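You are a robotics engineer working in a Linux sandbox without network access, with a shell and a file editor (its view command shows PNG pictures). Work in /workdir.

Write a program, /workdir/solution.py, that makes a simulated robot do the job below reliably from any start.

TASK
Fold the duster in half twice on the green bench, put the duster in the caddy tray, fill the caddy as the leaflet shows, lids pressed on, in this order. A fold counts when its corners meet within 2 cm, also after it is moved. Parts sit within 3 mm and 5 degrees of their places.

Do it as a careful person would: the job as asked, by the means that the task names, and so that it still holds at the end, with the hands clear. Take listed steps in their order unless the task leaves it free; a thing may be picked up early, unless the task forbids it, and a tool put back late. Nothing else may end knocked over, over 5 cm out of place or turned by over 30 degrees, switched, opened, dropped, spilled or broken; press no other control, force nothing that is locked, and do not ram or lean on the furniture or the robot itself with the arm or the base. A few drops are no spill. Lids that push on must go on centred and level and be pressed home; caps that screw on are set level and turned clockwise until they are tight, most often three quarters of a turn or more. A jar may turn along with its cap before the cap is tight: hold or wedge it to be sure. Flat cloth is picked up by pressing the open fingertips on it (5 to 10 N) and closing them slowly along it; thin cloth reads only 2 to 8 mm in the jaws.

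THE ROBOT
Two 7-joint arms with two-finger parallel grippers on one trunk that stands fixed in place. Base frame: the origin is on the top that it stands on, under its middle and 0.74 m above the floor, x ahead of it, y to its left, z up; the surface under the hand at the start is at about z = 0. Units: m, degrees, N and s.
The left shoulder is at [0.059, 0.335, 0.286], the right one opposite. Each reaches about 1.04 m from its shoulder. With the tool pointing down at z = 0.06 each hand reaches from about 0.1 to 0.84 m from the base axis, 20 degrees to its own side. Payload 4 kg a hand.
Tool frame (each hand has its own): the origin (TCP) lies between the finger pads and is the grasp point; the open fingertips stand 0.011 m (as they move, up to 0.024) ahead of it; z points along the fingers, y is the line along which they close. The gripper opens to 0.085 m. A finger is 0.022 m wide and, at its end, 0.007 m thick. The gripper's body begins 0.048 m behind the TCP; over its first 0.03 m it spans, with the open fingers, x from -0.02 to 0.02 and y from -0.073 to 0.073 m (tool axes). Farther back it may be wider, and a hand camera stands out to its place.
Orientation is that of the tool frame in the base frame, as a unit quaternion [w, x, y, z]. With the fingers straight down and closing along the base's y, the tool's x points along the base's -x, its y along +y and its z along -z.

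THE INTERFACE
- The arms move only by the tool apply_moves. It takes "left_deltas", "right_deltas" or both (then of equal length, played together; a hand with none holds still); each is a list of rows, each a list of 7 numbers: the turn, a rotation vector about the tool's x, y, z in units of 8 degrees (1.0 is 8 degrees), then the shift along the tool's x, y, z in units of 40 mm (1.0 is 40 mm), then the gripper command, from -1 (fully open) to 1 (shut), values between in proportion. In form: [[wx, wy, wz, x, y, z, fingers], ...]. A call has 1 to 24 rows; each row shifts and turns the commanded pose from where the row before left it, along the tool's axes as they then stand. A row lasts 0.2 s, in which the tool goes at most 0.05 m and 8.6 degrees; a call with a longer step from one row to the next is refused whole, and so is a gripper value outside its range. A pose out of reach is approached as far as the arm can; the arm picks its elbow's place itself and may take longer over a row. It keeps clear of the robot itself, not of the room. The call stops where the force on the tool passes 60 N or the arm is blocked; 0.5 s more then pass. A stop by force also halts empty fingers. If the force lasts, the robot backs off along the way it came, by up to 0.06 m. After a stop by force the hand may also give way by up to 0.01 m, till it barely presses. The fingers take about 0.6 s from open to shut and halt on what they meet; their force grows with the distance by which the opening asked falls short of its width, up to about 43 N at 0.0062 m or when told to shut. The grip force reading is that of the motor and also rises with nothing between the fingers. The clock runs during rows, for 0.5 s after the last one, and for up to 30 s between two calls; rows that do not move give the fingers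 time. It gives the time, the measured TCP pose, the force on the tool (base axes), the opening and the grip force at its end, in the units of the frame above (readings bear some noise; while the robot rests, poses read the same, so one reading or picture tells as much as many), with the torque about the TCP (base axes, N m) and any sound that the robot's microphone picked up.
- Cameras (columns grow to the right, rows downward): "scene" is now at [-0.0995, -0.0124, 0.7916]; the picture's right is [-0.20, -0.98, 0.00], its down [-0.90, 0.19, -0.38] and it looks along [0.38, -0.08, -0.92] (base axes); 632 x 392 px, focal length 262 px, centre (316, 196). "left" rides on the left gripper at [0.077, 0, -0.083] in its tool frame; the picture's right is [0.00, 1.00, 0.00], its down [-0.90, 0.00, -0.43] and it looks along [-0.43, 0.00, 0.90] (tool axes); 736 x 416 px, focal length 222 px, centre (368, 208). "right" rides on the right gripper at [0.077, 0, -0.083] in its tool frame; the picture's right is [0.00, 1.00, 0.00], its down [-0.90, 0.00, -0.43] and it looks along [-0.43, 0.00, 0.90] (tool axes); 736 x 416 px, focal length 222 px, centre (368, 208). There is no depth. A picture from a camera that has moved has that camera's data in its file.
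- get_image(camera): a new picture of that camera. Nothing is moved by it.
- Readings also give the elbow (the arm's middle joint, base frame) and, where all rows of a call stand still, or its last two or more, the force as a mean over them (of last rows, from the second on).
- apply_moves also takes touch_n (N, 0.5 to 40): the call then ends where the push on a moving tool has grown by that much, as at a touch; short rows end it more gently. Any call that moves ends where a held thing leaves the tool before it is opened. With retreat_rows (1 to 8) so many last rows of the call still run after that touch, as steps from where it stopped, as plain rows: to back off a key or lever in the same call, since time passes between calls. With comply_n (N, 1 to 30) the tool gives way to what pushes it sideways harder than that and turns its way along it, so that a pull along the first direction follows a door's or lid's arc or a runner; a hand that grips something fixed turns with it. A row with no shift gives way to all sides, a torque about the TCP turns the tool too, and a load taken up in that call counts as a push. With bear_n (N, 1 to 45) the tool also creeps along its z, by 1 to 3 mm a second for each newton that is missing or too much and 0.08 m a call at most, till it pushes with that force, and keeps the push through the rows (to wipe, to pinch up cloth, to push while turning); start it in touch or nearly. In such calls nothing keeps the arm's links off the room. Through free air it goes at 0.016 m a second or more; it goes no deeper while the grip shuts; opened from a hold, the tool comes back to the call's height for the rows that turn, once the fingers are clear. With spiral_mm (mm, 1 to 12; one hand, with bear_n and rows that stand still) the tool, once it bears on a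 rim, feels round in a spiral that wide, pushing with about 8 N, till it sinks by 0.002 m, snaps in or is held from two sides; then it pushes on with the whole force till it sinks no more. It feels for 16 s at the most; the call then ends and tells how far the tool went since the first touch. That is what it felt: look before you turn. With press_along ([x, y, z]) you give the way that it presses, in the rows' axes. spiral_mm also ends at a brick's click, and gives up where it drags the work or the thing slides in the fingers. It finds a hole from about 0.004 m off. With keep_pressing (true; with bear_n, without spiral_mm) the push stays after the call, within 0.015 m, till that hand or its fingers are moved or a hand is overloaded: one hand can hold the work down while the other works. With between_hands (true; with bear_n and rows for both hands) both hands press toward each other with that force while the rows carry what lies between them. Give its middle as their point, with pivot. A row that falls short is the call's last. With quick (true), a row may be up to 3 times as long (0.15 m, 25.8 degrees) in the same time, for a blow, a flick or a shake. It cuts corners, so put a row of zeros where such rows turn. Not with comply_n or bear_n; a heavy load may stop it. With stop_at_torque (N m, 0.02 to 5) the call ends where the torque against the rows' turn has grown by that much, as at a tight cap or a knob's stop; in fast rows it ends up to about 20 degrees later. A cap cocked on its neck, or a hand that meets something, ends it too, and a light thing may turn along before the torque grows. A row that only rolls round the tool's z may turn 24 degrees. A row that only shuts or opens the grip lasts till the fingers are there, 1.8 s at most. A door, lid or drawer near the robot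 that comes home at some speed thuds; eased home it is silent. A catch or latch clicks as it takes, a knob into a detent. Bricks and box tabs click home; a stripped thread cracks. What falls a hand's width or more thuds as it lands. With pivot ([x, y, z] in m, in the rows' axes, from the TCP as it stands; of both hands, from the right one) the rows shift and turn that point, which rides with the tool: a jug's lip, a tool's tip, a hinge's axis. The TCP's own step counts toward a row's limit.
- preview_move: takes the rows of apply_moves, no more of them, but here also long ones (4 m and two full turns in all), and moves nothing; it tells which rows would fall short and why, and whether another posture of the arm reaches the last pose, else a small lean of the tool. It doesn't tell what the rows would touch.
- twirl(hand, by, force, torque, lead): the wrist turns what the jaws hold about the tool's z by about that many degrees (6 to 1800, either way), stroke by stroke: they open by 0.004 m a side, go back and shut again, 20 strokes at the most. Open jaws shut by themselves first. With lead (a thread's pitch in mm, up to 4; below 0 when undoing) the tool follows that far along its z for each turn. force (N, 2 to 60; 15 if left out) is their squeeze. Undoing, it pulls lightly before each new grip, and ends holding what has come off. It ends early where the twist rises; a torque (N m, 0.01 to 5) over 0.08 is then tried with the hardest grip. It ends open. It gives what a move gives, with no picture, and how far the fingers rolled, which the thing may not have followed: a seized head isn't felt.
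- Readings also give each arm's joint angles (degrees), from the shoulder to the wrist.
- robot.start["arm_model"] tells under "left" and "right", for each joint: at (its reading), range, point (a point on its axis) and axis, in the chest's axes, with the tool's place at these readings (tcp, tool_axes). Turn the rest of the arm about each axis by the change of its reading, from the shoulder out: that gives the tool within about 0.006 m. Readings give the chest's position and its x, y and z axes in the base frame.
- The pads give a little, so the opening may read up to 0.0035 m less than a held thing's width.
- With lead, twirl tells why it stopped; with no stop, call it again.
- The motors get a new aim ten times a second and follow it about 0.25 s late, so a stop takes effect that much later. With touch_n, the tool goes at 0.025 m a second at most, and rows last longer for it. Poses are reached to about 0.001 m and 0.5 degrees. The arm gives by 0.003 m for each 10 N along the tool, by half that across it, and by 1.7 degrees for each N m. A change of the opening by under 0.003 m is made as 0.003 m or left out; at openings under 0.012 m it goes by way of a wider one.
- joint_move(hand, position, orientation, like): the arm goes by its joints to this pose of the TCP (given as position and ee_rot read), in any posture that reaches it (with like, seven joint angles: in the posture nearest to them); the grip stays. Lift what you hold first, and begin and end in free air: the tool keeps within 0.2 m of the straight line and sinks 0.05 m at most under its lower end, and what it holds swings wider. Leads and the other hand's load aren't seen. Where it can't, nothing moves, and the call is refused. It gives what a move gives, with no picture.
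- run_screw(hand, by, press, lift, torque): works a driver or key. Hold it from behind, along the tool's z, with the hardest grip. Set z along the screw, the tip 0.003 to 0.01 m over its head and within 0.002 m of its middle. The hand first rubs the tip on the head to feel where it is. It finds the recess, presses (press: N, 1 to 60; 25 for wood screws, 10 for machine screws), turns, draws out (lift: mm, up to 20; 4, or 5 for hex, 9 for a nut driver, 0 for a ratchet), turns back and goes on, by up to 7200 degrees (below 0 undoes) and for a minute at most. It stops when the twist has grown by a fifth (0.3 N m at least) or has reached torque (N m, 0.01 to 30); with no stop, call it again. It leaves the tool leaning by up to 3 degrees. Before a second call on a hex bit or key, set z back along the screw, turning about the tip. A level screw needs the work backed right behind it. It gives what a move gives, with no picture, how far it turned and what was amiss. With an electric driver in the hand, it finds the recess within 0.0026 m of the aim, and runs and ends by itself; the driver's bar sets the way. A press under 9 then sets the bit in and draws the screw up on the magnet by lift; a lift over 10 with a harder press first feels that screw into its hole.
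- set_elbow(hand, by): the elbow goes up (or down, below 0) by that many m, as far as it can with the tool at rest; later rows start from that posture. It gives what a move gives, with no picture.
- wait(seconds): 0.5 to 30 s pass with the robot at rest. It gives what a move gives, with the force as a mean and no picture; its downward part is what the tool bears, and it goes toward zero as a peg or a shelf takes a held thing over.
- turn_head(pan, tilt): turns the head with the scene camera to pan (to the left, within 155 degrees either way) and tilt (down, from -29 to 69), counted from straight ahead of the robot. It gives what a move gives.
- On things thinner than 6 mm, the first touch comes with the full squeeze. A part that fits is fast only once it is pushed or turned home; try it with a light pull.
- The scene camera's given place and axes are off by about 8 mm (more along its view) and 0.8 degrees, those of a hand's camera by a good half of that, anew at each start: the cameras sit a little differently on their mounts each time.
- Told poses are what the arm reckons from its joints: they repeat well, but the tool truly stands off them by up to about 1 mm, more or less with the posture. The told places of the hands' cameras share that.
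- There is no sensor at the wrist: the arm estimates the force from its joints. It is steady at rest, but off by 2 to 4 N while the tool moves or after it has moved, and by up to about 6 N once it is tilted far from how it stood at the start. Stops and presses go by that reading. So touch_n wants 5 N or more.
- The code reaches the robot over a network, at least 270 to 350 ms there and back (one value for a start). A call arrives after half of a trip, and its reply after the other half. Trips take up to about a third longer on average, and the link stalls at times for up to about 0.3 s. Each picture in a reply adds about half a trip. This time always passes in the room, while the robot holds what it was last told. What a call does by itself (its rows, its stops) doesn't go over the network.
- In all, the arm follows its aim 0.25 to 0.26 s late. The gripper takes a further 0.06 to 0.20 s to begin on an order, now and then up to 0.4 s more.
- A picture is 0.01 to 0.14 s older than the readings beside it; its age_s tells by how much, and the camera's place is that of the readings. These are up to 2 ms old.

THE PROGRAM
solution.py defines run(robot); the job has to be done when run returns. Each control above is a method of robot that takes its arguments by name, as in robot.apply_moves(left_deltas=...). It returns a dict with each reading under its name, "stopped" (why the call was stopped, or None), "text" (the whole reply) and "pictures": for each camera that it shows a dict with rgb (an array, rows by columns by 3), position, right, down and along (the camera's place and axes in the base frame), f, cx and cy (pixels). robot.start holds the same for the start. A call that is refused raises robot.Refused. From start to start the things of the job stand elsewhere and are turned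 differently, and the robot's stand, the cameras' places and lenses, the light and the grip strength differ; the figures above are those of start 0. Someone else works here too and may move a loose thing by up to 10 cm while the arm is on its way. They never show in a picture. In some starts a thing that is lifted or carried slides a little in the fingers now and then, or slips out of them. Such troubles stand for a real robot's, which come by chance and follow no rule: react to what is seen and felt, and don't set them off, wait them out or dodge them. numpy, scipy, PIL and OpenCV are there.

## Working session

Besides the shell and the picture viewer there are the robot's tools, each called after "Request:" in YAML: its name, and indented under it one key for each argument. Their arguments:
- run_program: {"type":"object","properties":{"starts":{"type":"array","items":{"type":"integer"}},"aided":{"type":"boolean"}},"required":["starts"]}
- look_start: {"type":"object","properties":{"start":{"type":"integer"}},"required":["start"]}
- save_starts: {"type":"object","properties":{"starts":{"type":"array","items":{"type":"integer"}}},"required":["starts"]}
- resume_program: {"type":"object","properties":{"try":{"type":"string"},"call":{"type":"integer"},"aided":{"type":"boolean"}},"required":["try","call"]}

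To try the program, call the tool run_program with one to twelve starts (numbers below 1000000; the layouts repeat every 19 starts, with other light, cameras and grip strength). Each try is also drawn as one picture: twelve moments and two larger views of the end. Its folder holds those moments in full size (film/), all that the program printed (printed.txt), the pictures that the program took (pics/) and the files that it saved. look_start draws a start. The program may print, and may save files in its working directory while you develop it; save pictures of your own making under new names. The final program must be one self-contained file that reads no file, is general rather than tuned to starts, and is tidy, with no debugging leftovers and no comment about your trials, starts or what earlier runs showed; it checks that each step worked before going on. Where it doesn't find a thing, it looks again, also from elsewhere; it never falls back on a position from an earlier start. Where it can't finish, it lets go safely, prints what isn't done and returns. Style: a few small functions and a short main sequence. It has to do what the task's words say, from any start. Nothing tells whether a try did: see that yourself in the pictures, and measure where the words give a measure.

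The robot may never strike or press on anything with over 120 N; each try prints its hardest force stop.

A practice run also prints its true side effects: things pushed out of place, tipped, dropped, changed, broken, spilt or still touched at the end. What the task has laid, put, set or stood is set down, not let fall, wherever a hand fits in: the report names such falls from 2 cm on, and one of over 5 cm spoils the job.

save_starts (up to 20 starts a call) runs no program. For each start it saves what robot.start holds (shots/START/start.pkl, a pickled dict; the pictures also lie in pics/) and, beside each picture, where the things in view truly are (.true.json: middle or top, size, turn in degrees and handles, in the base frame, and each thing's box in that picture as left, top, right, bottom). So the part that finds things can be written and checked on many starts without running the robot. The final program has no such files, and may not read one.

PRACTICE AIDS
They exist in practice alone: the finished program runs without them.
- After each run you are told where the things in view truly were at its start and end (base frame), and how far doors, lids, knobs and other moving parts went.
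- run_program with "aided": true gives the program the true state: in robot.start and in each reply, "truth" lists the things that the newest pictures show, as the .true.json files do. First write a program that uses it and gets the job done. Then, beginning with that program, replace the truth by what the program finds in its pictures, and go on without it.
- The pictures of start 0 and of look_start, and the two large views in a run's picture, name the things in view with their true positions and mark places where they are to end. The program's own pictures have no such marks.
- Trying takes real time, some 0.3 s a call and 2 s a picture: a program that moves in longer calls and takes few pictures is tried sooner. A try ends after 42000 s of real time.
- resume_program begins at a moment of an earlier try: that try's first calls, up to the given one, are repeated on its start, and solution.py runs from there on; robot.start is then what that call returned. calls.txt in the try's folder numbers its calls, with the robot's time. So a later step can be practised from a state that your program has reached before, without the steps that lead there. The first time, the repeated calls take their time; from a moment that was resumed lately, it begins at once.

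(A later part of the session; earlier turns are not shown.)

```bash
cd /workdir && cat > dev/t_col.py <<'E'
# colour of cloth, tray and table in the overview pictures
import sys,re; sys.path.insert(0,'/workdir/dev')
from t_top import *
for run in sys.argv[1:]:
    run=f'runs/{run}'; r=Rec(ns,run); cy=r.true('care caddy')[0]['centre'][1]; cx=r.true('care caddy')[0]['centre'][0]
    cs=[(int(m[0]),m[1]) for m in re.findall(r'VIEW (\d+) t \d+ L (\w+)',open(run+'/log.txt').read())]
    acc={k:[] for k in('cloth','table','tray')}
    for n,L in cs:
        I=[i for i,x in enumerate(r.shots) if x['cam']=='left' and x['call']<=n][-2:]; d=[t for t in r.shots[I[-1]]['truth'] if t['name']=='duster']
        if not d or d[0]['centre'][1]<cy+.25: continue
        P=[r.pic(i) for i in I]; V=TopView(P,d[0]['centre']); pts=V.points(np.argwhere(grown(V.mask,-8)))[::20]
        g=lambda x,y,z:np.stack(np.meshgrid(np.linspace(*x,25),np.linspace(*y,25),[z]),-1).reshape(-1,3)
        for p in P:
            for k,q in (('cloth',pts),('table',g((.2,.6),(cy+.635,cy+.66),0)),('tray',g((cx-.08,cx+.08),(cy,cy+.15),.018))):
                px=p.project(q); ok=grown(p.free,-2)[p.cells(px)]>0; acc[k].append(sample(cv2.GaussianBlur(p.rgb,(0,0),.5),px[None])[0][ok])
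    s=run[5:]
    for k,v in acc.items():
        v=np.concatenate(v)+.04; q=(1,50) if k=='cloth' else (50,99)
        s+=f" | {k} R/B {np.percentile(v[:,0]/v[:,2],q).round(2)} G/B {np.percentile(v[:,1]/v[:,2],q).round(2)}"
    print(s)
E
python3 dev/t_col.py 027_start{0,1,2,3,4,5,6,7,8,9,10,11}
```

```text
027_start0 | cloth R/B [3.48 3.86] G/B [2.82 3.19] | table R/B [1.47 1.79] G/B [1.3  1.65] | tray R/B [1.91 2.1 ] G/B [1.52 1.62]
027_start1 | cloth R/B [3.47 3.88] G/B [2.73 3.2 ] | table R/B [1.46 1.67] G/B [1.29 1.51] | tray R/B [1.91 2.07] G/B [1.52 1.59]
027_start2 | cloth R/B [3.52 3.85] G/B [2.86 3.16] | table R/B [1.47 1.57] G/B [1.29 1.36] | tray R/B [1.9  2.06] G/B [1.52 1.59]
027_start3 | cloth R/B [3.52 3.91] G/B [2.86 3.21] | table R/B [1.48 1.58] G/B [1.3  1.37] | tray R/B [1.91 2.1 ] G/B [1.52 1.61]
027_start4 | cloth R/B [2.81 3.68] G/B [2.5  3.09] | table R/B [1.44 3.03] G/B [1.28 2.62] | tray R/B [1.86 2.03] G/B [1.51 1.59]
027_start5 | cloth R/B [3.13 3.66] G/B [2.7  3.04] | table R/B [1.45 1.56] G/B [1.28 1.35] | tray R/B [1.87 2.01] G/B [1.51 1.58]
027_start6 | cloth R/B [3.59 3.87] G/B [2.89 3.18] | table R/B [1.47 1.58] G/B [1.3  1.37] | tray R/B [1.91 2.08] G/B [1.52 1.6 ]
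027_start7 | cloth R/B [3.46 3.77] G/B [2.82 3.13] | table R/B [1.47 1.57] G/B [1.29 1.36] | tray R/B [1.9  2.07] G/B [1.52 1.6 ]
027_start8 | cloth R/B [3.49 3.79] G/B [2.85 3.13] | table R/B [1.46 1.56] G/B [1.29 1.36] | tray R/B [1.89 2.04] G/B [1.51 1.58]
027_start9 | cloth R/B [3.02 3.92] G/B [2.44 3.26] | table R/B [1.46 1.76] G/B [1.29 1.58] | tray R/B [1.92 2.6 ] G/B [1.53 1.86]
027_start10 | cloth R/B [3.1  3.73] G/B [2.68 3.13] | table R/B [1.44 1.56] G/B [1.28 1.36] | tray R/B [1.91 2.08] G/B [1.53 1.6 ]
027_start11 | cloth R/B [3.02 3.65] G/B [2.76 3.09] | table R/B [1.46 1.58] G/B [1.29 1.43] | tray R/B [1.87 2.08] G/B [1.51 1.65]
```

```bash
cd /workdir && python3 - <<'E'
import sys,re; sys.path.insert(0,'/workdir/dev')
from t_top import *
r=Rec(ns,'runs/027_start4')
for n in (109,137,161):
    I=[i for i,x in enumerate(r.shots) if x['cam']=='left' and x['call']<=n][-2:]
    for i in I:
        im=cv2.imread(r.shots[i]['file'])[:,:,::-1].astype(float); m=(im[...,0]>200)&(im[...,0]>1.9*im[...,2])&(im[...,1]>1.8*im[...,2]); m=grown(m,-3); v=im[m]; o=np.argsort(v[:,2]); print(n,v[o[[len(o)//2,-len(o)//20,-len(o)//200,-1]]].tolist())
r.pic(I[0]); print(r.rig.white)
E
```

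```text
109 [[255.0, 211.0, 60.0], [254.0, 220.0, 74.0], [255.0, 226.0, 79.0], [255.0, 229.0, 84.0]]
109 [[244.0, 198.0, 54.0], [252.0, 212.0, 70.0], [255.0, 214.0, 75.0], [255.0, 219.0, 79.0]]
137 [[241.0, 198.0, 65.0], [246.0, 208.0, 74.0], [250.0, 210.0, 77.0], [251.0, 213.0, 81.0]]
137 [[253.0, 214.0, 68.0], [255.0, 223.0, 78.0], [255.0, 227.0, 82.0], [255.0, 231.0, 88.0]]
161 [[244.0, 194.0, 55.0], [255.0, 217.0, 78.0], [255.0, 222.0, 83.0], [255.0, 228.0, 90.0]]
161 [[236.0, 186.0, 52.0], [255.0, 223.0, 78.0], [255.0, 223.0, 83.0], [255.0, 234.0, 90.0]]
{'left': array([206.61217, 198.4762 , 184.27533], dtype=float32)}
```

```bash
cd /workdir && cp src/85_cloth.py dev/old_85_v6.py && cat dev/ed.py && python3 - <<'E'
import sys; sys.path.insert(0,'dev')
from ed import sub
sub('src/80_cloth_see.py',"warmth = np.where(seen, (rgb[..., 0] + 0.04) / (rgb[..., 2] + 0.04), 9).min(axis=0)",
"warmth = np.where(seen, (np.maximum(rgb[..., 0], 1.22 * rgb[..., 1]) + 0.04) / (rgb[..., 2] + 0.04), 9).min(axis=0)",
"warm = (warmth > np.minimum(1.0 + 0.8 * beside, 2.7)) & grown(grown(warmth > 2.7, -2), 7) & seen.any(axis=0)",
"warm = (warmth > np.minimum(1.15 + 0.72 * beside, 2.45)) & grown(grown(warmth > 2.45, -2), 7) & seen.any(axis=0)")
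s=open('src/30_rig.py').read(); a=s.index('    def stance(self'); b=s.index('    def follow(self')
s=s[:a]+'''    def stances(self, holds, square):
        """Poses for a series of holds, each of which gives per hand the place of the shut fingertips, yaw, lean and roll.

        As far as reach and room demand, a hand leans and rolls further, by the same all through; a square hand only leans.
        Also gives the worst shortfall, in metres."""
        hands, shut = list(holds[0]), hand_balls(0.02)[hand_balls(0.02)[:, 2] < -0.015]

        def poses(extra):
            return [np.array([pose(tip, downward(yaw, lean + more[0], roll + more[1])) @ pose(-Z * fingertip(0))
                              for tip, yaw, lean, roll in (hold[hand] for hold in holds)])
                    for hand, more in zip(hands, extra.reshape(-1, 2) * [1, not square])]

        def shortfalls(extra):
            bodies, short = [], []
            for hand, tools in zip(hands, poses(extra)):
                joints = self.arms[hand].elbow_up(tools)
                centres, radii = arm_balls(joints, tools, shut)
                span = norm(joints[:, 2] - joints[:, 0])
                short += [span - 0.68, 0.31 - span, 0.012 - (self.room.distance(centres) - radii).min(axis=1)]
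                bodies += [centres, radii]
            return np.maximum(short + ([0.03 - ball_gap(*bodies)] if len(hands) > 1 else []), 0).ravel()

        extra = optimize.least_squares(lambda x: np.r_[x, 5000 * shortfalls(x)], np.zeros(2 * len(hands)), max_nfev=40).x
        return [dict(zip(hands, frames)) for frames in zip(*poses(extra))], shortfalls(extra).max()

'''+s[b:]
open('src/30_rig.py','w').write(s)
E
python3 - <<'E'
import re
s=open('/workdir/src/85_cloth.py').read()
def rep(a,b,new):
    global s
    i=s.index(a); j=s.index(b,i); s=s[:i]+new+s[j:]
rep('P = dict(','def beside','''P = dict(flap=0.045, end1=(0.405, 0.40, 45), end2=(0.37, 0.345, 80), tilt=35, low=0.013, out=0.022, inset1=0.02, closed=0.012, inset=0.025,
         open1=0.045, tent=0.03, back=0.003, open2=0.04, force2=5, hover2=0.005, face=0.03, stow_open=0.042, stow_z=0.005, stow_force=0, high=0.1)
LAYS = dict(a=((0.19, 0.165, 17), (0.18, 0.142, 17), (0.125, 0.12, 17), (0.095, 0.096, 25), (0.04, 0.04, 35), (0, 0.013, 35)),
            b=((0.19, 0.165, 35), (0.18, 0.142, 35), (0.125, 0.12, 35), (0.095, 0.096, 35), (0.04, 0.04, 35), (0, 0.013, 35)),
            c=((0.19, 0.165, 55), (0.18, 0.142, 55), (0.125, 0.12, 55), (0.095, 0.096, 55), (0.04, 0.04, 35), (0, 0.013, 35)),
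            d=((0.19, 0.165, 35), (0.19, 0.134, 35), (0.11, 0.126, 35), (0.075, 0.1, 35), (0.03, 0.04, 35), (0, 0.013, 35)),
            e=((0.19, 0.165, 35), (0.19, 0.142, 35), (0.15, 0.1, 35), (0.095, 0.04, 35), (0.06, 0.013, 35), (0, 0.013, 35)))


''')
rep('def holding(','def tips_of','''def holding(rig, holds, square=False):
    """Poses for a series of holds. The hands keep their slants, so they do not twist the cloth that they grip."""
    stances, shortfall = rig.stances(holds, square)
    if shortfall > 0.015:
        raise NoRoom("the hands have no room there")
    return stances


def upright(rig, tips, yaws, square=False):
    """The poses that put the fingertips of the left hand, or of both, on these points from above."""
    return holding(rig, [{hand: (tip, yaw, 0, 0) for hand, tip, yaw in zip(HANDS, tips, yaws)}], square)[0]


def abreast(middle, height, line, tilt=0):
    """A hold for both hands at the ends of a line from the right one to the left one. Close together, both cameras stand outside.

    A tilt moves the wrists to the right of that line."""
    left, right = level(middle, height) + np.outer([0.5, -0.5], line)
    if norm(line) > 0.135:
        return {"left": (left, bearing(line) + 180, 3, -tilt), "right": (right, bearing(line) + 180, -3, -tilt)}
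    return {"left": (left, bearing(line) + 180, 6, -tilt), "right": (right, bearing(line), 6, tilt)}


''')
s=s.replace("(holding(rig, [level(p, 0.001)], [yaw]) for p","(upright(rig, [level(p, 0.001)], [yaw]) for p")
s=s.replace("return abreast(rig, start + gone * way, height, span * heading(95), twist=180)","return holding(rig, [abreast(start + gone * way, height, span * heading(95))])[0]")
s=s.replace("up = [holding(rig, tips + 0.04 * Z, yaws), abreast(rig, (tips.mean(axis=0) + start) / 2, 0.19, first * unit(unit(line) + Y), twist=180), held(first)]",
"up = [upright(rig, tips + 0.04 * Z, yaws), *holding(rig, [abreast((tips.mean(axis=0) + start) / 2, 0.19, first * unit(unit(line) + Y))]), held(first)]")
s=s.replace("pinch(rig, view, holding(rig, tips, yaws, square=True)","pinch(rig, view, upright(rig, tips, yaws, square=True)")
rep('def trail(','def off_crease','''def trail(end, line, name):
    """Holds that lay hanging cloth down by its crease: it lands at a slant, and is dragged so that all its layers stay taut."""
    return [abreast(end + back * unit(np.cross(Z, line)), height, line, tilt) for back, height, tilt in LAYS[name]]


''')
rep('def halving(','def loosen','''def halving(rig, middle, line, end, angle, name):
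    """Poses that grip the cloth by a line across its middle, that lift it, that lay it down on its side, and that leave it."""
    start, tilt = end + 0.19 * heading(angle + 90), LAYS[name][0][2]
    grips, *moves = holding(rig, [abreast(middle, 0, line), abreast(middle, 0.05, line), abreast((middle + start) / 2, 0.17, line, tilt / 2),
                                  abreast(start, 0.17, norm(line) * unit(unit(line) + heading(angle)), tilt),
                                  *trail(end, norm(line) * heading(angle), name)], square=True)
    log('  leans', [round(np.degrees(np.arcsin(f[:3, 2] @ unit(line)))) for f in grips.values()])
    return grips, moves[:4], moves[4:], off_crease(moves[-1], P['out'])


def lay(rig, up, down, off):
    carry(rig, up)
    cnote(rig, f'hung {rig.width("left")} {rig.width("right")}', HANDS)
    carry(rig, down, 0.08)
    cnote(rig, 'laid', HANDS)
    lay_off(rig, off)


def fold_once(rig, view, ends):
    """Fold the duster in half: pick it up by both ends of its middle line, and lay it down on its side."""
    middle, line = ends.mean(axis=0), (ends[0] - ends[1]) - 2 * P['inset1'] * unit(ends[0] - ends[1])
    end = np.minimum(beside(rig, *P['end1'][:2]), (1, 0.255, 0))
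    grips, up, down, off = halving(rig, middle, line, end, P['end1'][2], P.get('lay1', 'a'))
    pinch(rig, view, grips, up + down + off, bear_n=8)
    lay(rig, up, down, off)
    return end + 0.06 * heading(120)


def fold_again(rig, view):
    """Fold the doubled duster across. Lifting its crease raises both layers into a ridge for the other hand."""
    ends = (view.quad + np.roll(view.quad, -1, axis=0))[np.argsort(view.size)[2:]] / 2
    ends = ends[np.argsort(-ends @ heading(120))]
    tips = ends + np.outer([-P['inset'], P['closed']], unit(ends[0] - ends[1]))
    middle, line, end = tips.mean(axis=0), tips[0] - tips[1], beside(rig, *P['end2'][:2])
    grips, up, down, off = halving(rig, middle, line, end, P['end2'][2], 'b')
    come_down(rig, view, grips, up + down + off, P['open1'])
    rig.glide({"left": [shifted(rig.tool("left"), 0.04 * Z)]}, 0.08)
    shut_on(rig, ["right"], bear_n=8)
    rig.jaws({"left": P['open2']})
    rig.glide({"right": [shifted(grips["right"], P['tent'] * Z)]}, 0.05)
    rig.glide({"right": [shifted(grips["right"], P['back'] * Z)]}, 0.05)
    rig.glide({"left": [shifted(grips["left"], P['hover2'] * Z)]}, 0.05)
    shut_on(rig, ["left"], **({'bear_n': P['force2']} if P['force2'] else {}))
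    cnote(rig, f'pinched {rig.width("left")} {rig.width("right")}', HANDS)
    if P.get('trials'):
        carry(rig, up)
        trials(rig, grips, line, end, P['end2'][2])
        up = up[-1:]
    lay(rig, up, down, off)
    return end + 0.06 * heading(170)


def first_fold(view):
    """The ends of the line for the first fold, if one half of the duster lies flat."""
    halves = [(view.quad[edge], unit(view.quad[other] - view.quad[edge])) for edge, other in (([2, 3], [1, 0]), ([1, 0], [2, 3]))]
    for edge, sides in sorted(halves, key=lambda half: np.abs(half[1] @ unit(half[0][1] - half[0][0])).max()):
        if view.flat_from(edge, sides):
            return edge + SIDE / 2 * sides
    return None


def stow(rig, view):
    """Draw the folded duster into the tray by the corner at which all its layers are joined."""
    corner = max(view.quad, key=lambda point: point @ heading(P['end2'][2] - 135))
    way, opening = unit(level(corner - view.middle)), P['stow_open']

    def held(point, height, angle, tilt):
        return {"right": (level(point, height), angle + 270, 0, -tilt)}

    path = P.get('sled', ((-0.095, 0.18, P['high'], -70, 20), (-0.07, 0.085, P['high'], -65, 25), (0.01, 0.036, 0.06, -40, 35), (0.058, 0.018, 0.018 + P['low'], -42, 35)))
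    grip, shut, *moves = holding(rig, [held(corner - (P['face'] - opening / 2) * way, 0, bearing(way), 5),
                                       held(corner - (P['face'] - 0.003) * way, P['stow_z'], bearing(way), 15), held(corner, 0.03, bearing(way), 15),
                                       *(held(apply(rig.room.caddy, (x, y, 0)), *rest) for x, y, *rest in path)], square=True)
    off = [{"right": shifted(moves[-1]["right"], step)} for step in (0.012 * heading(-45), 0.012 * heading(-45) + 0.02 * Z, 0.06 * Z)]
    rig.travel("left", pose(beside(rig, 0.42, 0.5) + 0.25 * Z, downward(250, 25)))
    come_down(rig, view, grip, moves + off, opening)
    shut_on(rig, ["right"], shut, **({'bear_n': P['stow_force']} if P['stow_force'] else {}))
    cnote(rig, f'pinched 0 {rig.width("right")}', ["right"], 'right')
    carry(rig, moves[:3], 0.08)
    cnote(rig, f'hung 0 {rig.width("right")}', ["right"], 'right')
    look(rig, 'left')
    carry(rig, moves[3:], 0.07)
    cnote(rig, 'laid', ["right"], 'right')
    lay_off(rig, off)
    return apply(rig.room.caddy, (0, 0.079, 0))


''')
s=s.replace("fold_again(rig, view, *second_fold(view))","fold_again(rig, view)").replace("elif fold := first_fold(view):\n                middle = fold_once(rig, view, *fold)","elif (ends := first_fold(view)) is not None:\n                middle = fold_once(rig, view, ends)")
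open('/workdir/src/85_cloth.py','w').write(s)
open('/workdir/dev/cloth_notes.py','a').write('''
def trials(rig,grips,line,end,angle):
    lean={h:np.degrees(np.arcsin(f[:3,2]@unit(line)))*sg for (h,f),sg in zip(grips.items(),(-1,1))}
    def st(hold,dl=0): return {h:pose(tip,downward(yaw,lean[h]+dl,roll))@pose(-Z*fingertip(0)) for h,(tip,yaw,_,roll) in hold.items()}
    back=heading(angle+90)
    for name in P['trials'].split():
        l=(norm(line)+.003*('+' in name))*heading(angle); dl=-3*('<' in name)+4*('>' in name)
        S=[st(h,dl) for h in trail(end,l,name[0])]
        carry(rig,S[:1]); A=spread_of(rig,back)
        carry(rig,S[1:],.2 if '!' in name else .08); log('   TRY',name,'hung',A,'laid',spread_of(rig,back))
        carry(rig,[st(abreast(end+b*back,z,l,35)) for b,z in ((.03,.08),(.09,.165),(.19,.17))],.15)
def spread_of(rig,back):
    if not rig.robot.truth: return ''
    rig.robot.get_image(camera='left'); C,t=tc(rig)
    if C is None: return ''
    D=(C-tips_of(rig)[0]*[1,1,0])@np.transpose([back,np.cross(back,Z),Z]); return mm(D.T)+' G'+mm(norm(C[:,None]-C).max())
''')
E
sed -i "s/wrap('fold_once',lambda \*a:S.update(poly=rect(.363,.442,.288,.144,45)))/wrap('fold_once',lambda *a:S.update(poly=rect(.363,min(.4,.255-cy)+.042,.288,.144,45)))/" dev/t_dry.py
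P="dict(trials='a c d e b! b< b> b+')" dev/dry.sh "0 1 2" "4 5 7"
```

```text
def sub(p,*pairs):
    p=p if '/' in p else [f for f in __import__('glob').glob('/workdir/src/*.py') if p in f][0]
    s=open(p).read()
    for a,b in zip(pairs[::2],pairs[1::2]):
        assert s.count(a)==1,(p,a,s.count(a)); s=s.replace(a,b)
    open(p,'w').write(s)
start 0 [ 0.415 -0.107  0.   ]
[    2]   leans [-3, 7]
[    2] TROUBLE the hands have no room there
END 
start 1 [ 0.365 -0.157  0.   ]
[    2]   leans [-3, 3]
[    2]   leans [8, 23]
[    3]    TRY a hung  laid 
[    3]    TRY c hung  laid 
[    3]    TRY d hung  laid 
[    3]    TRY e hung  laid 
[    3]    TRY b! hung  laid 
[    3]    TRY b< hung  laid 
[    3]    TRY b> hung  laid 
[    3]    TRY b+ hung  laid 
[    4]   HERE left [15.0, 26.0, 49.0, 99.0, -33.0, 87.0, -27.0] clear 0.0333 room 0.0333 9 [0.3159, 0.348, 0.6189] own 0.212 slack 24.6
[    4]   HERE right [22.0, 12.0, -18.0, 116.0, 5.0, 53.0, 18.0] clear 0.1054 room 0.1054 11 [0.2641, -0.1892, 0.5721] own 0.2231 slack 26.4
[    4]   frame 0 [0.3636, 0.1189, 0.0803] n 47 clear 0.0546 slack 50.2856 room 0.0546 21 other 0.142 46 21 [0.4253, 0.1638, 0.1783] [0.4603, 0.319, 0.2464] [46.0, 42.0, -13.0, 92.0, 9.0, 40.0, -27.0]
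[    4]   frame 1 [0.3636, 0.1189, 0.0303] n 48 clear 0.0046 slack 48.0176 room 0.0046 21 other 0.1559 45 21 [0.3845, 0.1501, 0.1961] [0.4603, 0.319, 0.2464] [59.0, 46.0, 8.0, 94.0, -15.0, 34.0, -7.0]
[    4]   frame 2 [0.3712, 0.1081, 0.0536] n 47 clear 0.0256 slack 45.086 room 0.0256 21 other 0.1738 46 21 [0.4426, 0.1391, 0.1503] [0.4603, 0.319, 0.2464] [39.0, 44.0, -12.0, 97.0, -9.0, 32.0, -5.0]
[    4]   frame 3 [0.2707, 0.0144, 0.1229] n 51 clear 0.0541 slack 16.771 room 0.0541 21 other 0.2835 44 1 [0.257, 0.0311, 0.213] [0.0914, 0.3273, 0.3487] [21.0, 26.0, -34.0, 125.0, -1.0, 18.0, -30.0]
[    4]   frame 4 [0.2973, -0.0823, 0.1221] n 46 clear 0.0569 slack 11.3943 room 0.0569 21 other 0.3764 46 21 [0.3801, -0.0792, 0.2147] [0.4603, 0.319, 0.2464] [-27.0, 67.0, -95.0, 131.0, 69.0, 53.0, 
[    4]   frame 5 [0.3843, -0.1317, 0.08] n 46 clear 0.0288 slack 36.6085 room 0.0288 21 other 0.3997 46 21 [0.4699, -0.1039, 0.1656] [0.4603, 0.319, 0.2464] [-20.0, 51.0, -44.0, 105.0, 1.0, 49.0, 31.
[    4]   frame 6 [0.4319, -0.15, 0.051] n 45 clear -0.0021 slack 43.9849 room -0.0021 23 other 0.4303 46 21 [0.5184, -0.1252, 0.1366] [0.4603, 0.319, 0.2464] [-10.0, 51.0, -23.0, 98.0, -16.0, 53.0, 5
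[    4]   frame 7 [0.4404, -0.1585, 0.051] n 45 clear -0.0083 slack 32.5785 room -0.0083 33 other 0.3584 6 6 [0.3685, -0.1783, 0.5285] [0.2417, 0.2888, 0.6632] [27.0, 54.0, 39.0, 98.0, -56.0, 79.0, 85
[    4]   frame 8 [0.4404, -0.1585, 0.071] n 45 clear 0.0013 slack 44.9832 room 0.0013 33 other 0.4354 46 21 [0.5269, -0.1337, 0.1566] [0.4603, 0.319, 0.2464] [10.0, 47.0, 10.0, 97.0, -38.0, 67.0, 70.
[    4]   frame 9 [0.4319, -0.15, 0.111] n 46 clear 0.028 slack 32.348 room 0.028 33 other 0.3633 6 6 [0.333, -0.2033, 0.5799] [0.2417, 0.2888, 0.6632] [26.0, 45.0, 34.0, 98.0, -49.0, 80.0, 77.0]
[    4] TROUBLE the right arm has no clear way to [0.36 0.12 0.08]
start 2 [ 0.415 -0.207  0.   ]
[    2]   leans [-3, 3]
[    2]   leans [6, 10]
[    3]    TRY a hung  laid 
[    3]    TRY c hung  laid 
[    3]    TRY d hung  laid 
[    3]    TRY e hung  laid 
[    3]    TRY b! hung  laid 
   !! call 96 left clear -0.011 slack 24.0 reached True [ 51.  23.  26. 118.  -9.  77. -96.] [0.205 0.217 0.185]
   !! call 96 right clear -0.011 slack 29.3 reached True [  45.   34.  -10.   96.  -33.   64. -138.] [0.187 0.113 0.185]
   !! call 97 left clear -0.011 slack 24.0 reached True [ 37.  57.  23.  86. -15.  77. -86.] [0.392 0.184 0.033]
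   !! call 97 right clear -0.011 slack 29.5 reached True [  33.   59.   -5.   75.  -28.   69. -123.] [0.374 0.08  0.033]
[    3]    TRY b< hung  laid 
   !! call 98 left clear -0.009 slack 23.7 reached True [ 49.  22.  26. 118. -10.  78. -94.] [0.205 0.219 0.19 ]
   !! call 98 right clear -0.009 slack 31.4 reached True [  44.   32.  -11.   99.  -35.   61. -136.] [0.186 0.112 0.19 ]
[    3]    TRY b> hung  laid 
[    3]    TRY b+ hung  laid 
[    4]   HERE left [17.0, 22.0, 40.0, 101.0, -32.0, 82.0, -37.0] clear 0.0841 room 0.0841 10 [0.34, 0.353, 0.6027] own 0.2133 slack 29.5
[    4]   HERE right [-6.0, 17.0, -39.0, 112.0, 13.0, 55.0, 21.0] clear 0.1088 room 0.1088 12 [0.3424, -0.2095, 0.5392] own 0.235 slack 29.7
[    4]   frame 0 [0.3637, 0.0688, 0.0803] n 48 clear 0.0546 slack 42.287 room 0.0546 21 other 0.1417 46 21 [0.4253, 0.1138, 0.1783] [0.4605, 0.2684, 0.2468] [32.0, 41.0, -29.0, 100.0, 25.0, 39.0, -38
[    4]   frame 1 [0.3637, 0.0688, 0.0303] n 47 clear 0.0046 slack 39.8466 room 0.0046 21 other 0.1556 45 21 [0.3845, 0.1001, 0.1961] [0.4605, 0.2684, 0.2468] [49.0, 43.0, -2.0, 102.0, -4.0, 29.0, -12
[    4]   frame 2 [0.3712, 0.058, 0.0536] n 41 clear 0.0256 slack 37.7404 room 0.0256 21 other 0.1735 46 21 [0.4427, 0.0891, 0.1503] [0.4605, 0.2684, 0.2468] [35.0, 41.0, -11.0, 104.0, -14.0, 29.0, 3.
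[    4]   frame 3 [0.3207, -0.0356, 0.1229] n 50 clear 0.0541 slack 16.5256 room 0.0541 21 other 0.2767 46 21 [0.4006, -0.032, 0.2179] [0.4605, 0.2684, 0.2468] [40.0, 22.0, 8.0, 125.0, -45.0, 30.0, 24
[    4]   frame 4 [0.3473, -0.1323, 0.1221] n 46 clear 0.0569 slack 16.9827 room 0.0569 21 other 0.3691 46 21 [0.4301, -0.1292, 0.2147] [0.4605, 0.2684, 0.2468] [-36.0, 74.0, -99.0, 125.0, 66.0, 63.0,
[    4]   frame 5 [0.4343, -0.1817, 0.08] n 47 clear 0.0288 slack 45.854 room 0.0288 21 other 0.4032 46 21 [0.5199, -0.1539, 0.1656] [0.4605, 0.2684, 0.2468] [-18.0, 50.0, -31.0, 96.0, -6.0, 59.0, 45.
[    4]   frame 6 [0.4819, -0.2, 0.051] n 44 clear -0.0021 slack 23.1697 room -0.0021 23 other 0.3947 6 5 [0.3964, -0.1838, 0.492] [0.1898, 0.2973, 0.61] [25.0, 60.0, 47.0, 89.0, 122.0, -89.0, -92.0]
[    4]   frame 7 [0.4904, -0.2085, 0.051] n 44 clear -0.0083 slack 46.2259 room -0.0083 33 other 0.4488 46 21 [0.5769, -0.1837, 0.1366] [0.4605, 0.2684, 0.2468] [-29.0, 67.0, -54.0, 85.0, 20.0, 66.0,
[    4]   frame 8 [0.4904, -0.2085, 0.071] n 44 clear 0.0013 slack 37.9531 room 0.0013 33 other 0.4446 46 21 [0.5769, -0.1837, 0.1566] [0.4605, 0.2684, 0.2468] [4.0, 51.0, 11.0, 86.0, -35.0, 74.0, 70.
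[    4]   frame 9 [0.4819, -0.2, 0.111] n 45 clear 0.028 slack 16.5768 room 0.028 33 other 0.3736 6 6 [0.3746, -0.1781, 0.5204] [0.2155, 0.2896, 0.6748] [27.0, 55.0, 52.0, 88.0, 124.0, -95.0, -95.0]
[    4] TROUBLE the right arm has no clear way to [0.36 0.07 0.08]
start 4 [ 0.415 -0.157  0.   ]
[    2]   leans [-3, 3]
[    2]   leans [8, 22]
[    3]    TRY a hung  laid 
[    3]    TRY c hung  laid 
[    3]    TRY d hung  laid 
[    3]    TRY e hung  laid 
[    3]    TRY b! hung  laid 
[    3]    TRY b< hung  laid 
[    3]    TRY b> hung  laid 
[    3]    TRY b+ hung  laid 
[    4]   HERE left [5.0, 22.0, 33.0, 98.0, -29.0, 84.0, -33.0] clear 0.077 room 0.077 10 [0.3443, 0.3944, 0.6018] own 0.2163 slack 28.3
[    4]   HERE right [15.0, 18.0, -22.0, 109.0, 8.0, 55.0, 20.0] clear 0.1084 room 0.1084 12 [0.3429, -0.1601, 0.5395] own 0.2511 slack 33.4
[    4]   frame 0 [0.3637, 0.1189, 0.0803] n 47 clear 0.0546 slack 42.8433 room 0.0546 21 other 0.1417 46 21 [0.4253, 0.1639, 0.1783] [0.4601, 0.3187, 0.2465] [23.0, 57.0, -59.0, 91.0, -124.0, -57.0, 
[    4]   frame 1 [0.3637, 0.1189, 0.0303] n 48 clear 0.0046 slack 44.3565 room 0.0046 21 other 0.1555 45 21 [0.3845, 0.1501, 0.1961] [0.4601, 0.3187, 0.2465] [25.0, 59.0, -52.0, 93.0, -123.0, -50.0, 
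[    4]   frame 2 [0.3712, 0.1081, 0.0536] n 47 clear 0.0256 slack 45.2297 room 0.0256 21 other 0.1734 46 21 [0.4427, 0.1392, 0.1503] [0.4601, 0.3187, 0.2465] [36.0, 45.0, -16.0, 97.0, -4.0, 31.0, -10
[    4]   frame 3 [0.3207, 0.0144, 0.1229] n 51 clear 0.0541 slack 23.0859 room 0.0541 21 other 0.2769 46 21 [0.4006, 0.018, 0.2179] [0.4601, 0.3187, 0.2465] [16.0, 29.0, -34.0, 119.0, -0.0, 23.0, -25
[    4]   frame 4 [0.3473, -0.0823, 0.1221] n 46 clear 0.0569 slack 18.3738 room 0.0569 21 other 0.3693 46 21 [0.4301, -0.0792, 0.2147] [0.4601, 0.3187, 0.2465] [4.0, 26.0, -21.0, 124.0, -33.0, 31.0, 
[    4]   frame 5 [0.4343, -0.1317, 0.08] n 46 clear 0.0288 slack 45.7276 room 0.0288 21 other 0.4035 46 21 [0.5199, -0.1039, 0.1656] [0.4601, 0.3187, 0.2465] [9.0, 46.0, 3.0, 96.0, -35.0, 65.0, 64.0]
[    4]   frame 6 [0.4819, -0.15, 0.051] n 45 clear -0.0021 slack 22.7161 room -0.0021 23 other 0.3802 6 5 [0.3818, -0.1485, 0.4874] [0.1969, 0.3246, 0.6087] [31.0, 61.0, 48.0, 89.0, 118.0, -89.0, -96
[    4]   frame 7 [0.4904, -0.1585, 0.051] n 44 clear -0.0083 slack 22.3136 room -0.0083 33 other 0.3911 6 5 [0.3881, -0.1576, 0.4853] [0.1969, 0.3246, 0.6087] [29.0, 61.0, 47.0, 87.0, 119.0, -90.0, -
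[    4]   frame 8 [0.4904, -0.1585, 0.071] n 44 clear 0.0013 slack 18.7785 room 0.0013 33 other 0.4449 46 21 [0.5769, -0.1337, 0.1566] [0.4601, 0.3187, 0.2465] [5.0, 51.0, 2.0, 85.0, 148.0, -70.0, -11
[    4]   frame 9 [0.4819, -0.15, 0.111] n 45 clear 0.028 slack 44.1189 room 0.028 33 other 0.4287 46 21 [0.5684, -0.1252, 0.1966] [0.4601, 0.3187, 0.2465] [-5.0, 48.0, -17.0, 86.0, -19.0, 68.0, 49.0]
[    4] TROUBLE the right arm has no clear way to [0.36 0.12 0.08]
start 5 [ 0.415 -0.207  0.   ]
[    2]   leans [-3, 3]
[    2]   leans [6, 10]
[    2]    TRY a hung  laid 
[    3]    TRY c hung  laid 
[    3]    TRY d hung  laid 
[    3]    TRY e hung  laid 
[    3]    TRY b! hung  laid 
   !! call 93 left clear -0.011 slack 23.9 reached True [ 51.  23.  26. 118. -10.  77. -96.] [0.205 0.218 0.185]
   !! call 93 right clear -0.011 slack 28.9 reached True [  45.   34.  -10.   96.  -33.   64. -138.] [0.187 0.113 0.185]
   !! call 94 left clear -0.011 slack 23.9 reached True [ 37.  57.  23.  86. -15.  77. -86.] [0.392 0.185 0.033]
   !! call 94 right clear -0.011 slack 29.1 reached True [  33.   60.   -5.   74.  -27.   69. -123.] [0.374 0.08  0.033]
[    3]    TRY b< hung  laid 
   !! call 95 left clear -0.009 slack 23.6 reached True [ 48.  22.  26. 118. -10.  78. -94.] [0.206 0.219 0.19 ]
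   !! call 95 right clear -0.009 slack 30.9 reached True [  44.   32.  -11.   99.  -35.   61. -136.] [0.186 0.112 0.19 ]
[    3]    TRY b> hung  laid 
[    3]    TRY b+ hung  laid 
[    4]   HERE left [17.0, 22.0, 40.0, 101.0, -32.0, 82.0, -37.0] clear 0.0842 room 0.0842 10 [0.3399, 0.3531, 0.6027] own 0.2133 slack 29.6
[    4]   HERE right [-6.0, 17.0, -39.0, 112.0, 13.0, 55.0, 21.0] clear 0.109 room 0.109 12 [0.3424, -0.2096, 0.5391] own 0.2349 slack 29.7
[    4]   frame 0 [0.3637, 0.0688, 0.0803] n 48 clear 0.0546 slack 42.7788 room 0.0546 21 other 0.1414 46 21 [0.4253, 0.1138, 0.1783] [0.4603, 0.2682, 0.2466] [20.0, 49.0, -51.0, 99.0, 48.0, 48.0, -56
[    4]   frame 1 [0.3637, 0.0688, 0.0303] n 47 clear 0.0046 slack 36.059 room 0.0046 21 other 0.1552 45 21 [0.3845, 0.1001, 0.1961] [0.4603, 0.2682, 0.2466] [25.0, 52.0, -42.0, 101.0, -131.0, -39.0, 
[    4]   frame 2 [0.3712, 0.058, 0.0536] n 41 clear 0.0256 slack 33.0778 room 0.0256 21 other 0.1731 46 21 [0.4427, 0.0891, 0.1503] [0.4603, 0.2682, 0.2466] [11.0, 53.0, -52.0, 103.0, -134.0, -37.0, 
[    4]   frame 3 [0.3207, -0.0356, 0.1229] n 50 clear 0.0541 slack 17.0464 room 0.0541 21 other 0.2764 46 21 [0.4006, -0.032, 0.2179] [0.4603, 0.2682, 0.2466] [26.0, 22.0, -10.0, 125.0, -33.0, 26.0, 
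[    4]   frame 4 [0.3473, -0.1323, 0.1221] n 46 clear 0.0569 slack 16.9645 room 0.0569 21 other 0.3688 46 21 [0.4301, -0.1292, 0.2147] [0.4603, 0.2682, 0.2466] [-36.0, 74.0, -99.0, 125.0, 66.0, 63.0,
[    4]   frame 5 [0.4343, -0.1817, 0.08] n 47 clear 0.0288 slack 45.2088 room 0.0288 21 other 0.4029 46 21 [0.5199, -0.1539, 0.1656] [0.4603, 0.2682, 0.2466] [-3.0, 46.0, -7.0, 97.0, -25.0, 63.0, 62.
[    4]   frame 6 [0.4819, -0.2, 0.051] n 44 clear -0.0021 slack 47.9695 room -0.0021 23 other 0.4385 46 21 [0.5684, -0.1752, 0.1366] [0.4603, 0.2682, 0.2466] [-29.0, 66.0, -54.0, 87.0, 20.0, 64.0, 24
[    4]   frame 7 [0.4904, -0.2085, 0.051] n 44 clear -0.0083 slack 47.3031 room -0.0083 33 other 0.4485 46 21 [0.5769, -0.1837, 0.1366] [0.4603, 0.2682, 0.2466] [-12.0, 55.0, -17.0, 85.0, -15.0, 65.0
[    4]   frame 8 [0.4904, -0.2085, 0.071] n 44 clear 0.0013 slack 45.5124 room 0.0013 33 other 0.4443 46 21 [0.5769, -0.1837, 0.1566] [0.4603, 0.2682, 0.2466] [-13.0, 53.0, -20.0, 85.0, -13.0, 66.0, 
[    4]   frame 9 [0.4819, -0.2, 0.111] n 45 clear 0.028 slack 42.4873 room 0.028 33 other 0.4281 46 21 [0.5684, -0.1752, 0.1966] [0.4603, 0.2682, 0.2466] [-12.0, 48.0, -20.0, 86.0, -15.0, 70.0, 51.0]
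[    4] TROUBLE the right arm has no clear way to [0.36 0.07 0.08]
start 7 [ 0.415 -0.107  0.   ]
[    2]   leans [-3, 7]
[    2] TROUBLE the hands have no room there
END 
```

```bash
cd /workdir && sed -i 's/grep -vE "agree|/grep -vE "HERE|frame [0-9]|TRY|agree|/' dev/dry.sh && cat > dev/t_lay2.py <<'E'
import os,sys,time; sys.path.insert(0,'/workdir/dev')
from off import *; from truth_tab import truth
from multiprocessing import Pool
ns=load_src('/workdir/dev/cloth_notes.py'); globals().update({k:v for k,v in ns.items() if k[:2]!='__'})
logs=[]; ns['log']=lambda *a:logs.append(a)
def mk(c):
    f=Fake(ns,0); rig=Rig(f); f.rig=rig; c=level(c); rig.room=Room(pose(c),pose(c),(-.3,.275)); rig.opening=dict.fromkeys(HANDS,.03); return rig
def judge(rig,mid,line,end,ang,name,full=True):
    try: g,up,down,off=halving(rig,mid,line,end,ang,name)
    except NoRoom: return 'no room      '
    l=logs[-1][1]
    if not full: return f'{l[0]:3},{l[1]:3}      '
    paths={h:[s[h] for s in [up[0],g]+up+down+off] for h in HANDS}
    return f"{l[0]:3},{l[1]:3} {'ok' if rig.paired_postures(paths) else '--'}   "
def one(a):
    x1,y1,a1,x,y,ang=a; out=[]
    for c in ((.415,-.107),(.415,-.157),(.415,-.207)):
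        rig=mk(c); e1=np.minimum(beside(rig,x1,y1),(1,float(os.environ.get('YM',.255)),0)); e=heading(a1+90)
        out.append(judge(rig,e1+.058*e,.111*e,beside(rig,x,y),ang,'b',os.environ.get('FULL')))
    return f'{a} '+' | '.join(out)
if __name__=='__main__':
    A=list(itertools.product(*eval(sys.argv[1])))
    with Pool(os.cpu_count()) as p: print('\n'.join(p.map(one,A)))
E
python3 dev/t_lay2.py "((.405,.43),(.4,),(45,),(.37,.40,.43),(.29,.32),(80,95))"
```

```text
(0.405, 0.4, 45, 0.37, 0.29, 80)   9, 24       |   9, 14       |   7, 10      
(0.405, 0.4, 45, 0.37, 0.29, 95)   9, 17       |   9, 13       |   7, 10      
(0.405, 0.4, 45, 0.37, 0.32, 80)   9, 30       |   9, 21       |   7, 10      
(0.405, 0.4, 45, 0.37, 0.32, 95)   9, 23       |   9, 13       |   7, 10      
(0.405, 0.4, 45, 0.4, 0.29, 80) no room       |   9, 18       |   7, 10      
(0.405, 0.4, 45, 0.4, 0.29, 95)   9, 22       |   9, 13       |   7, 10      
(0.405, 0.4, 45, 0.4, 0.32, 80)   9, 33       |   9, 26       |   7, 10      
(0.405, 0.4, 45, 0.4, 0.32, 95)   9, 29       |   9, 15       |   7, 10      
(0.405, 0.4, 45, 0.43, 0.29, 80) no room       |   9, 21       |   7, 10      
(0.405, 0.4, 45, 0.43, 0.29, 95)   9, 23       |   9, 13       |   7, 10      
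(0.405, 0.4, 45, 0.43, 0.32, 80) no room       |   9, 29       |   7, 10      
(0.405, 0.4, 45, 0.43, 0.32, 95)   9, 37       |   9, 19       |   7, 10      
(0.43, 0.4, 45, 0.37, 0.29, 80) no room       |   3, 17       |   2,  6      
(0.43, 0.4, 45, 0.37, 0.29, 95)   4, 23       |   3, 12       |   2,  6      
(0.43, 0.4, 45, 0.37, 0.32, 80)   4, 32       |   3, 25       |   2,  6      
(0.43, 0.4, 45, 0.37, 0.32, 95)   4, 28       |   3, 14       |   2,  6      
(0.43, 0.4, 45, 0.4, 0.29, 80) no room       |   3, 20       |   2,  6      
(0.43, 0.4, 45, 0.4, 0.29, 95)   4, 25       |   3, 12       |   2,  6      
(0.43, 0.4, 45, 0.4, 0.32, 80) no room       |   3, 29       |   2,  7      
(0.43, 0.4, 45, 0.4, 0.32, 95)   4, 32       |   3, 20       |   2,  6      
(0.43, 0.4, 45, 0.43, 0.29, 80) no room       |   3, 24       |   2,  6      
(0.43, 0.4, 45, 0.43, 0.29, 95)   4, 34       |   3, 18       |   2,  5      
(0.43, 0.4, 45, 0.43, 0.32, 80) no room       |   3, 32       |   2, 13      
(0.43, 0.4, 45, 0.43, 0.32, 95)   4, 37       |   3, 21       |   2,  6      
```

```bash
cd /workdir && python3 - <<'E'
import sys; sys.path.insert(0,'dev')
from ed import sub
sub('src/85_cloth.py',"end2=(0.37, 0.345, 80)","end2=(0.365, 0.31, 88)","(0.01, 0.036, 0.06, -40, 35), (0.058, 0.018, 0.018 + P['low'], -42, 35)","(0.01, 0.038, 0.06, -40, 28), (0.055, 0.021, 0.018 + P['low'], -44, 25)",
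"(0.012 * heading(-45), 0.012 * heading(-45) + 0.02 * Z, 0.06 * Z)","(0.008 * heading(-45), 0.012 * heading(-45) + 0.02 * Z, 0.06 * Z)")
sub('dev/cloth_notes.py',"        carry(rig,S[:1]); A=","""        if max(norm(apply(s[h],(0,0,-.31))-rig.arms[h].points[1]) for s in S for h in HANDS)>.705: log('   TRY',name,'too far'); continue
        carry(rig,S[:1]); A=""","dl=-3*('<' in name)+4*('>' in name)","dl=-1.5*('<' in name)+4*('>' in name)")
sub('dev/t_dry.py',"rect(.311,.355,.144,.144,80)","rect(.305,.315,.144,.144,88)")
E
cat > dev/exp14.py <<'E'
T='a b c d e b! b> b+'.split()
def run(robot):
    rig=Rig(Spy(robot)); w=which(rig); order=[T[(i*(1,3,5)[w%3]+w)%7] for i in range(7)]+T[7:]*(w%2)
    P.update(trials=' '.join(order),lay1='ab'[w%2],stow_force=5*(w//2%2),high=(.1,.085)[w//4%2]); log(w,{k:P[k] for k in ('lay1','stow_force','high')})
    try: do_duster(rig,prepare(rig))
    except Trouble as e: log('END',e)
    except Exception:
        import traceback; log('CRASH',traceback.format_exc())
    rig.robot.turn_head(pan=-150,tilt=-25); rig.robot.get_image(camera='scene')
E
P="dict(trials='a c d e b! b> b+',lay1='b')" dev/dry.sh "0 1 2 3 9 10" "4 5 7 6 8 11"
```

```text
start 0 [ 0.415 -0.107  0.   ]
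[    2]   leans [-3, 12]
[    2]   leans [8, 25]
   stow 28 s, cpu 0.2
start 1 [ 0.365 -0.157  0.   ]
[    2]   leans [-2, 8]
[    2]   leans [8, 13]
   stow 29 s, cpu 0.2
start 2 [ 0.415 -0.207  0.   ]
[    2]   leans [-3, 3]
[    2]   leans [6, 10]
   stow 28 s, cpu 0.2
start 3 [ 0.365 -0.157  0.   ]
[    2]   leans [-2, 6]
[    2]   leans [8, 13]
   stow 29 s, cpu 0.2
start 9 [ 0.365 -0.157  0.   ]
[    2]   leans [-2, 6]
[    3]   leans [8, 13]
   stow 29 s, cpu 0.2
start 10 [ 0.415 -0.107  0.   ]
[    2]   leans [-3, 13]
[    2]   leans [8, 26]
   stow 28 s, cpu 0.2
start 4 [ 0.415 -0.157  0.   ]
[    2]   leans [-3, 7]
[    2]   leans [8, 13]
   stow 28 s, cpu 0.2
start 5 [ 0.415 -0.207  0.   ]
[    2]   leans [-3, 3]
[    2]   leans [6, 10]
   stow 28 s, cpu 0.2
start 7 [ 0.415 -0.107  0.   ]
[    2]   leans [-3, 12]
[    2]   leans [8, 25]
   stow 28 s, cpu 0.2
start 6 [ 0.415 -0.207  0.   ]
[    2]   leans [-3, 3]
[    2]   leans [6, 11]
   stow 28 s, cpu 0.2
start 8 [ 0.415 -0.207  0.   ]
[    2]   leans [-3, 3]
[    2]   leans [6, 11]
   stow 28 s, cpu 0.2
start 11 [ 0.365 -0.157  0.   ]
[    2]   leans [-2, 7]
[    2]   leans [8, 13]
   stow 29 s, cpu 0.2
```

```bash
cd /workdir && dev/build.sh dev/cloth_notes.py dev/exp14.py && python3 -c "import ast;ast.parse(open('solution.py').read())"
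```

```text
(no output)
```

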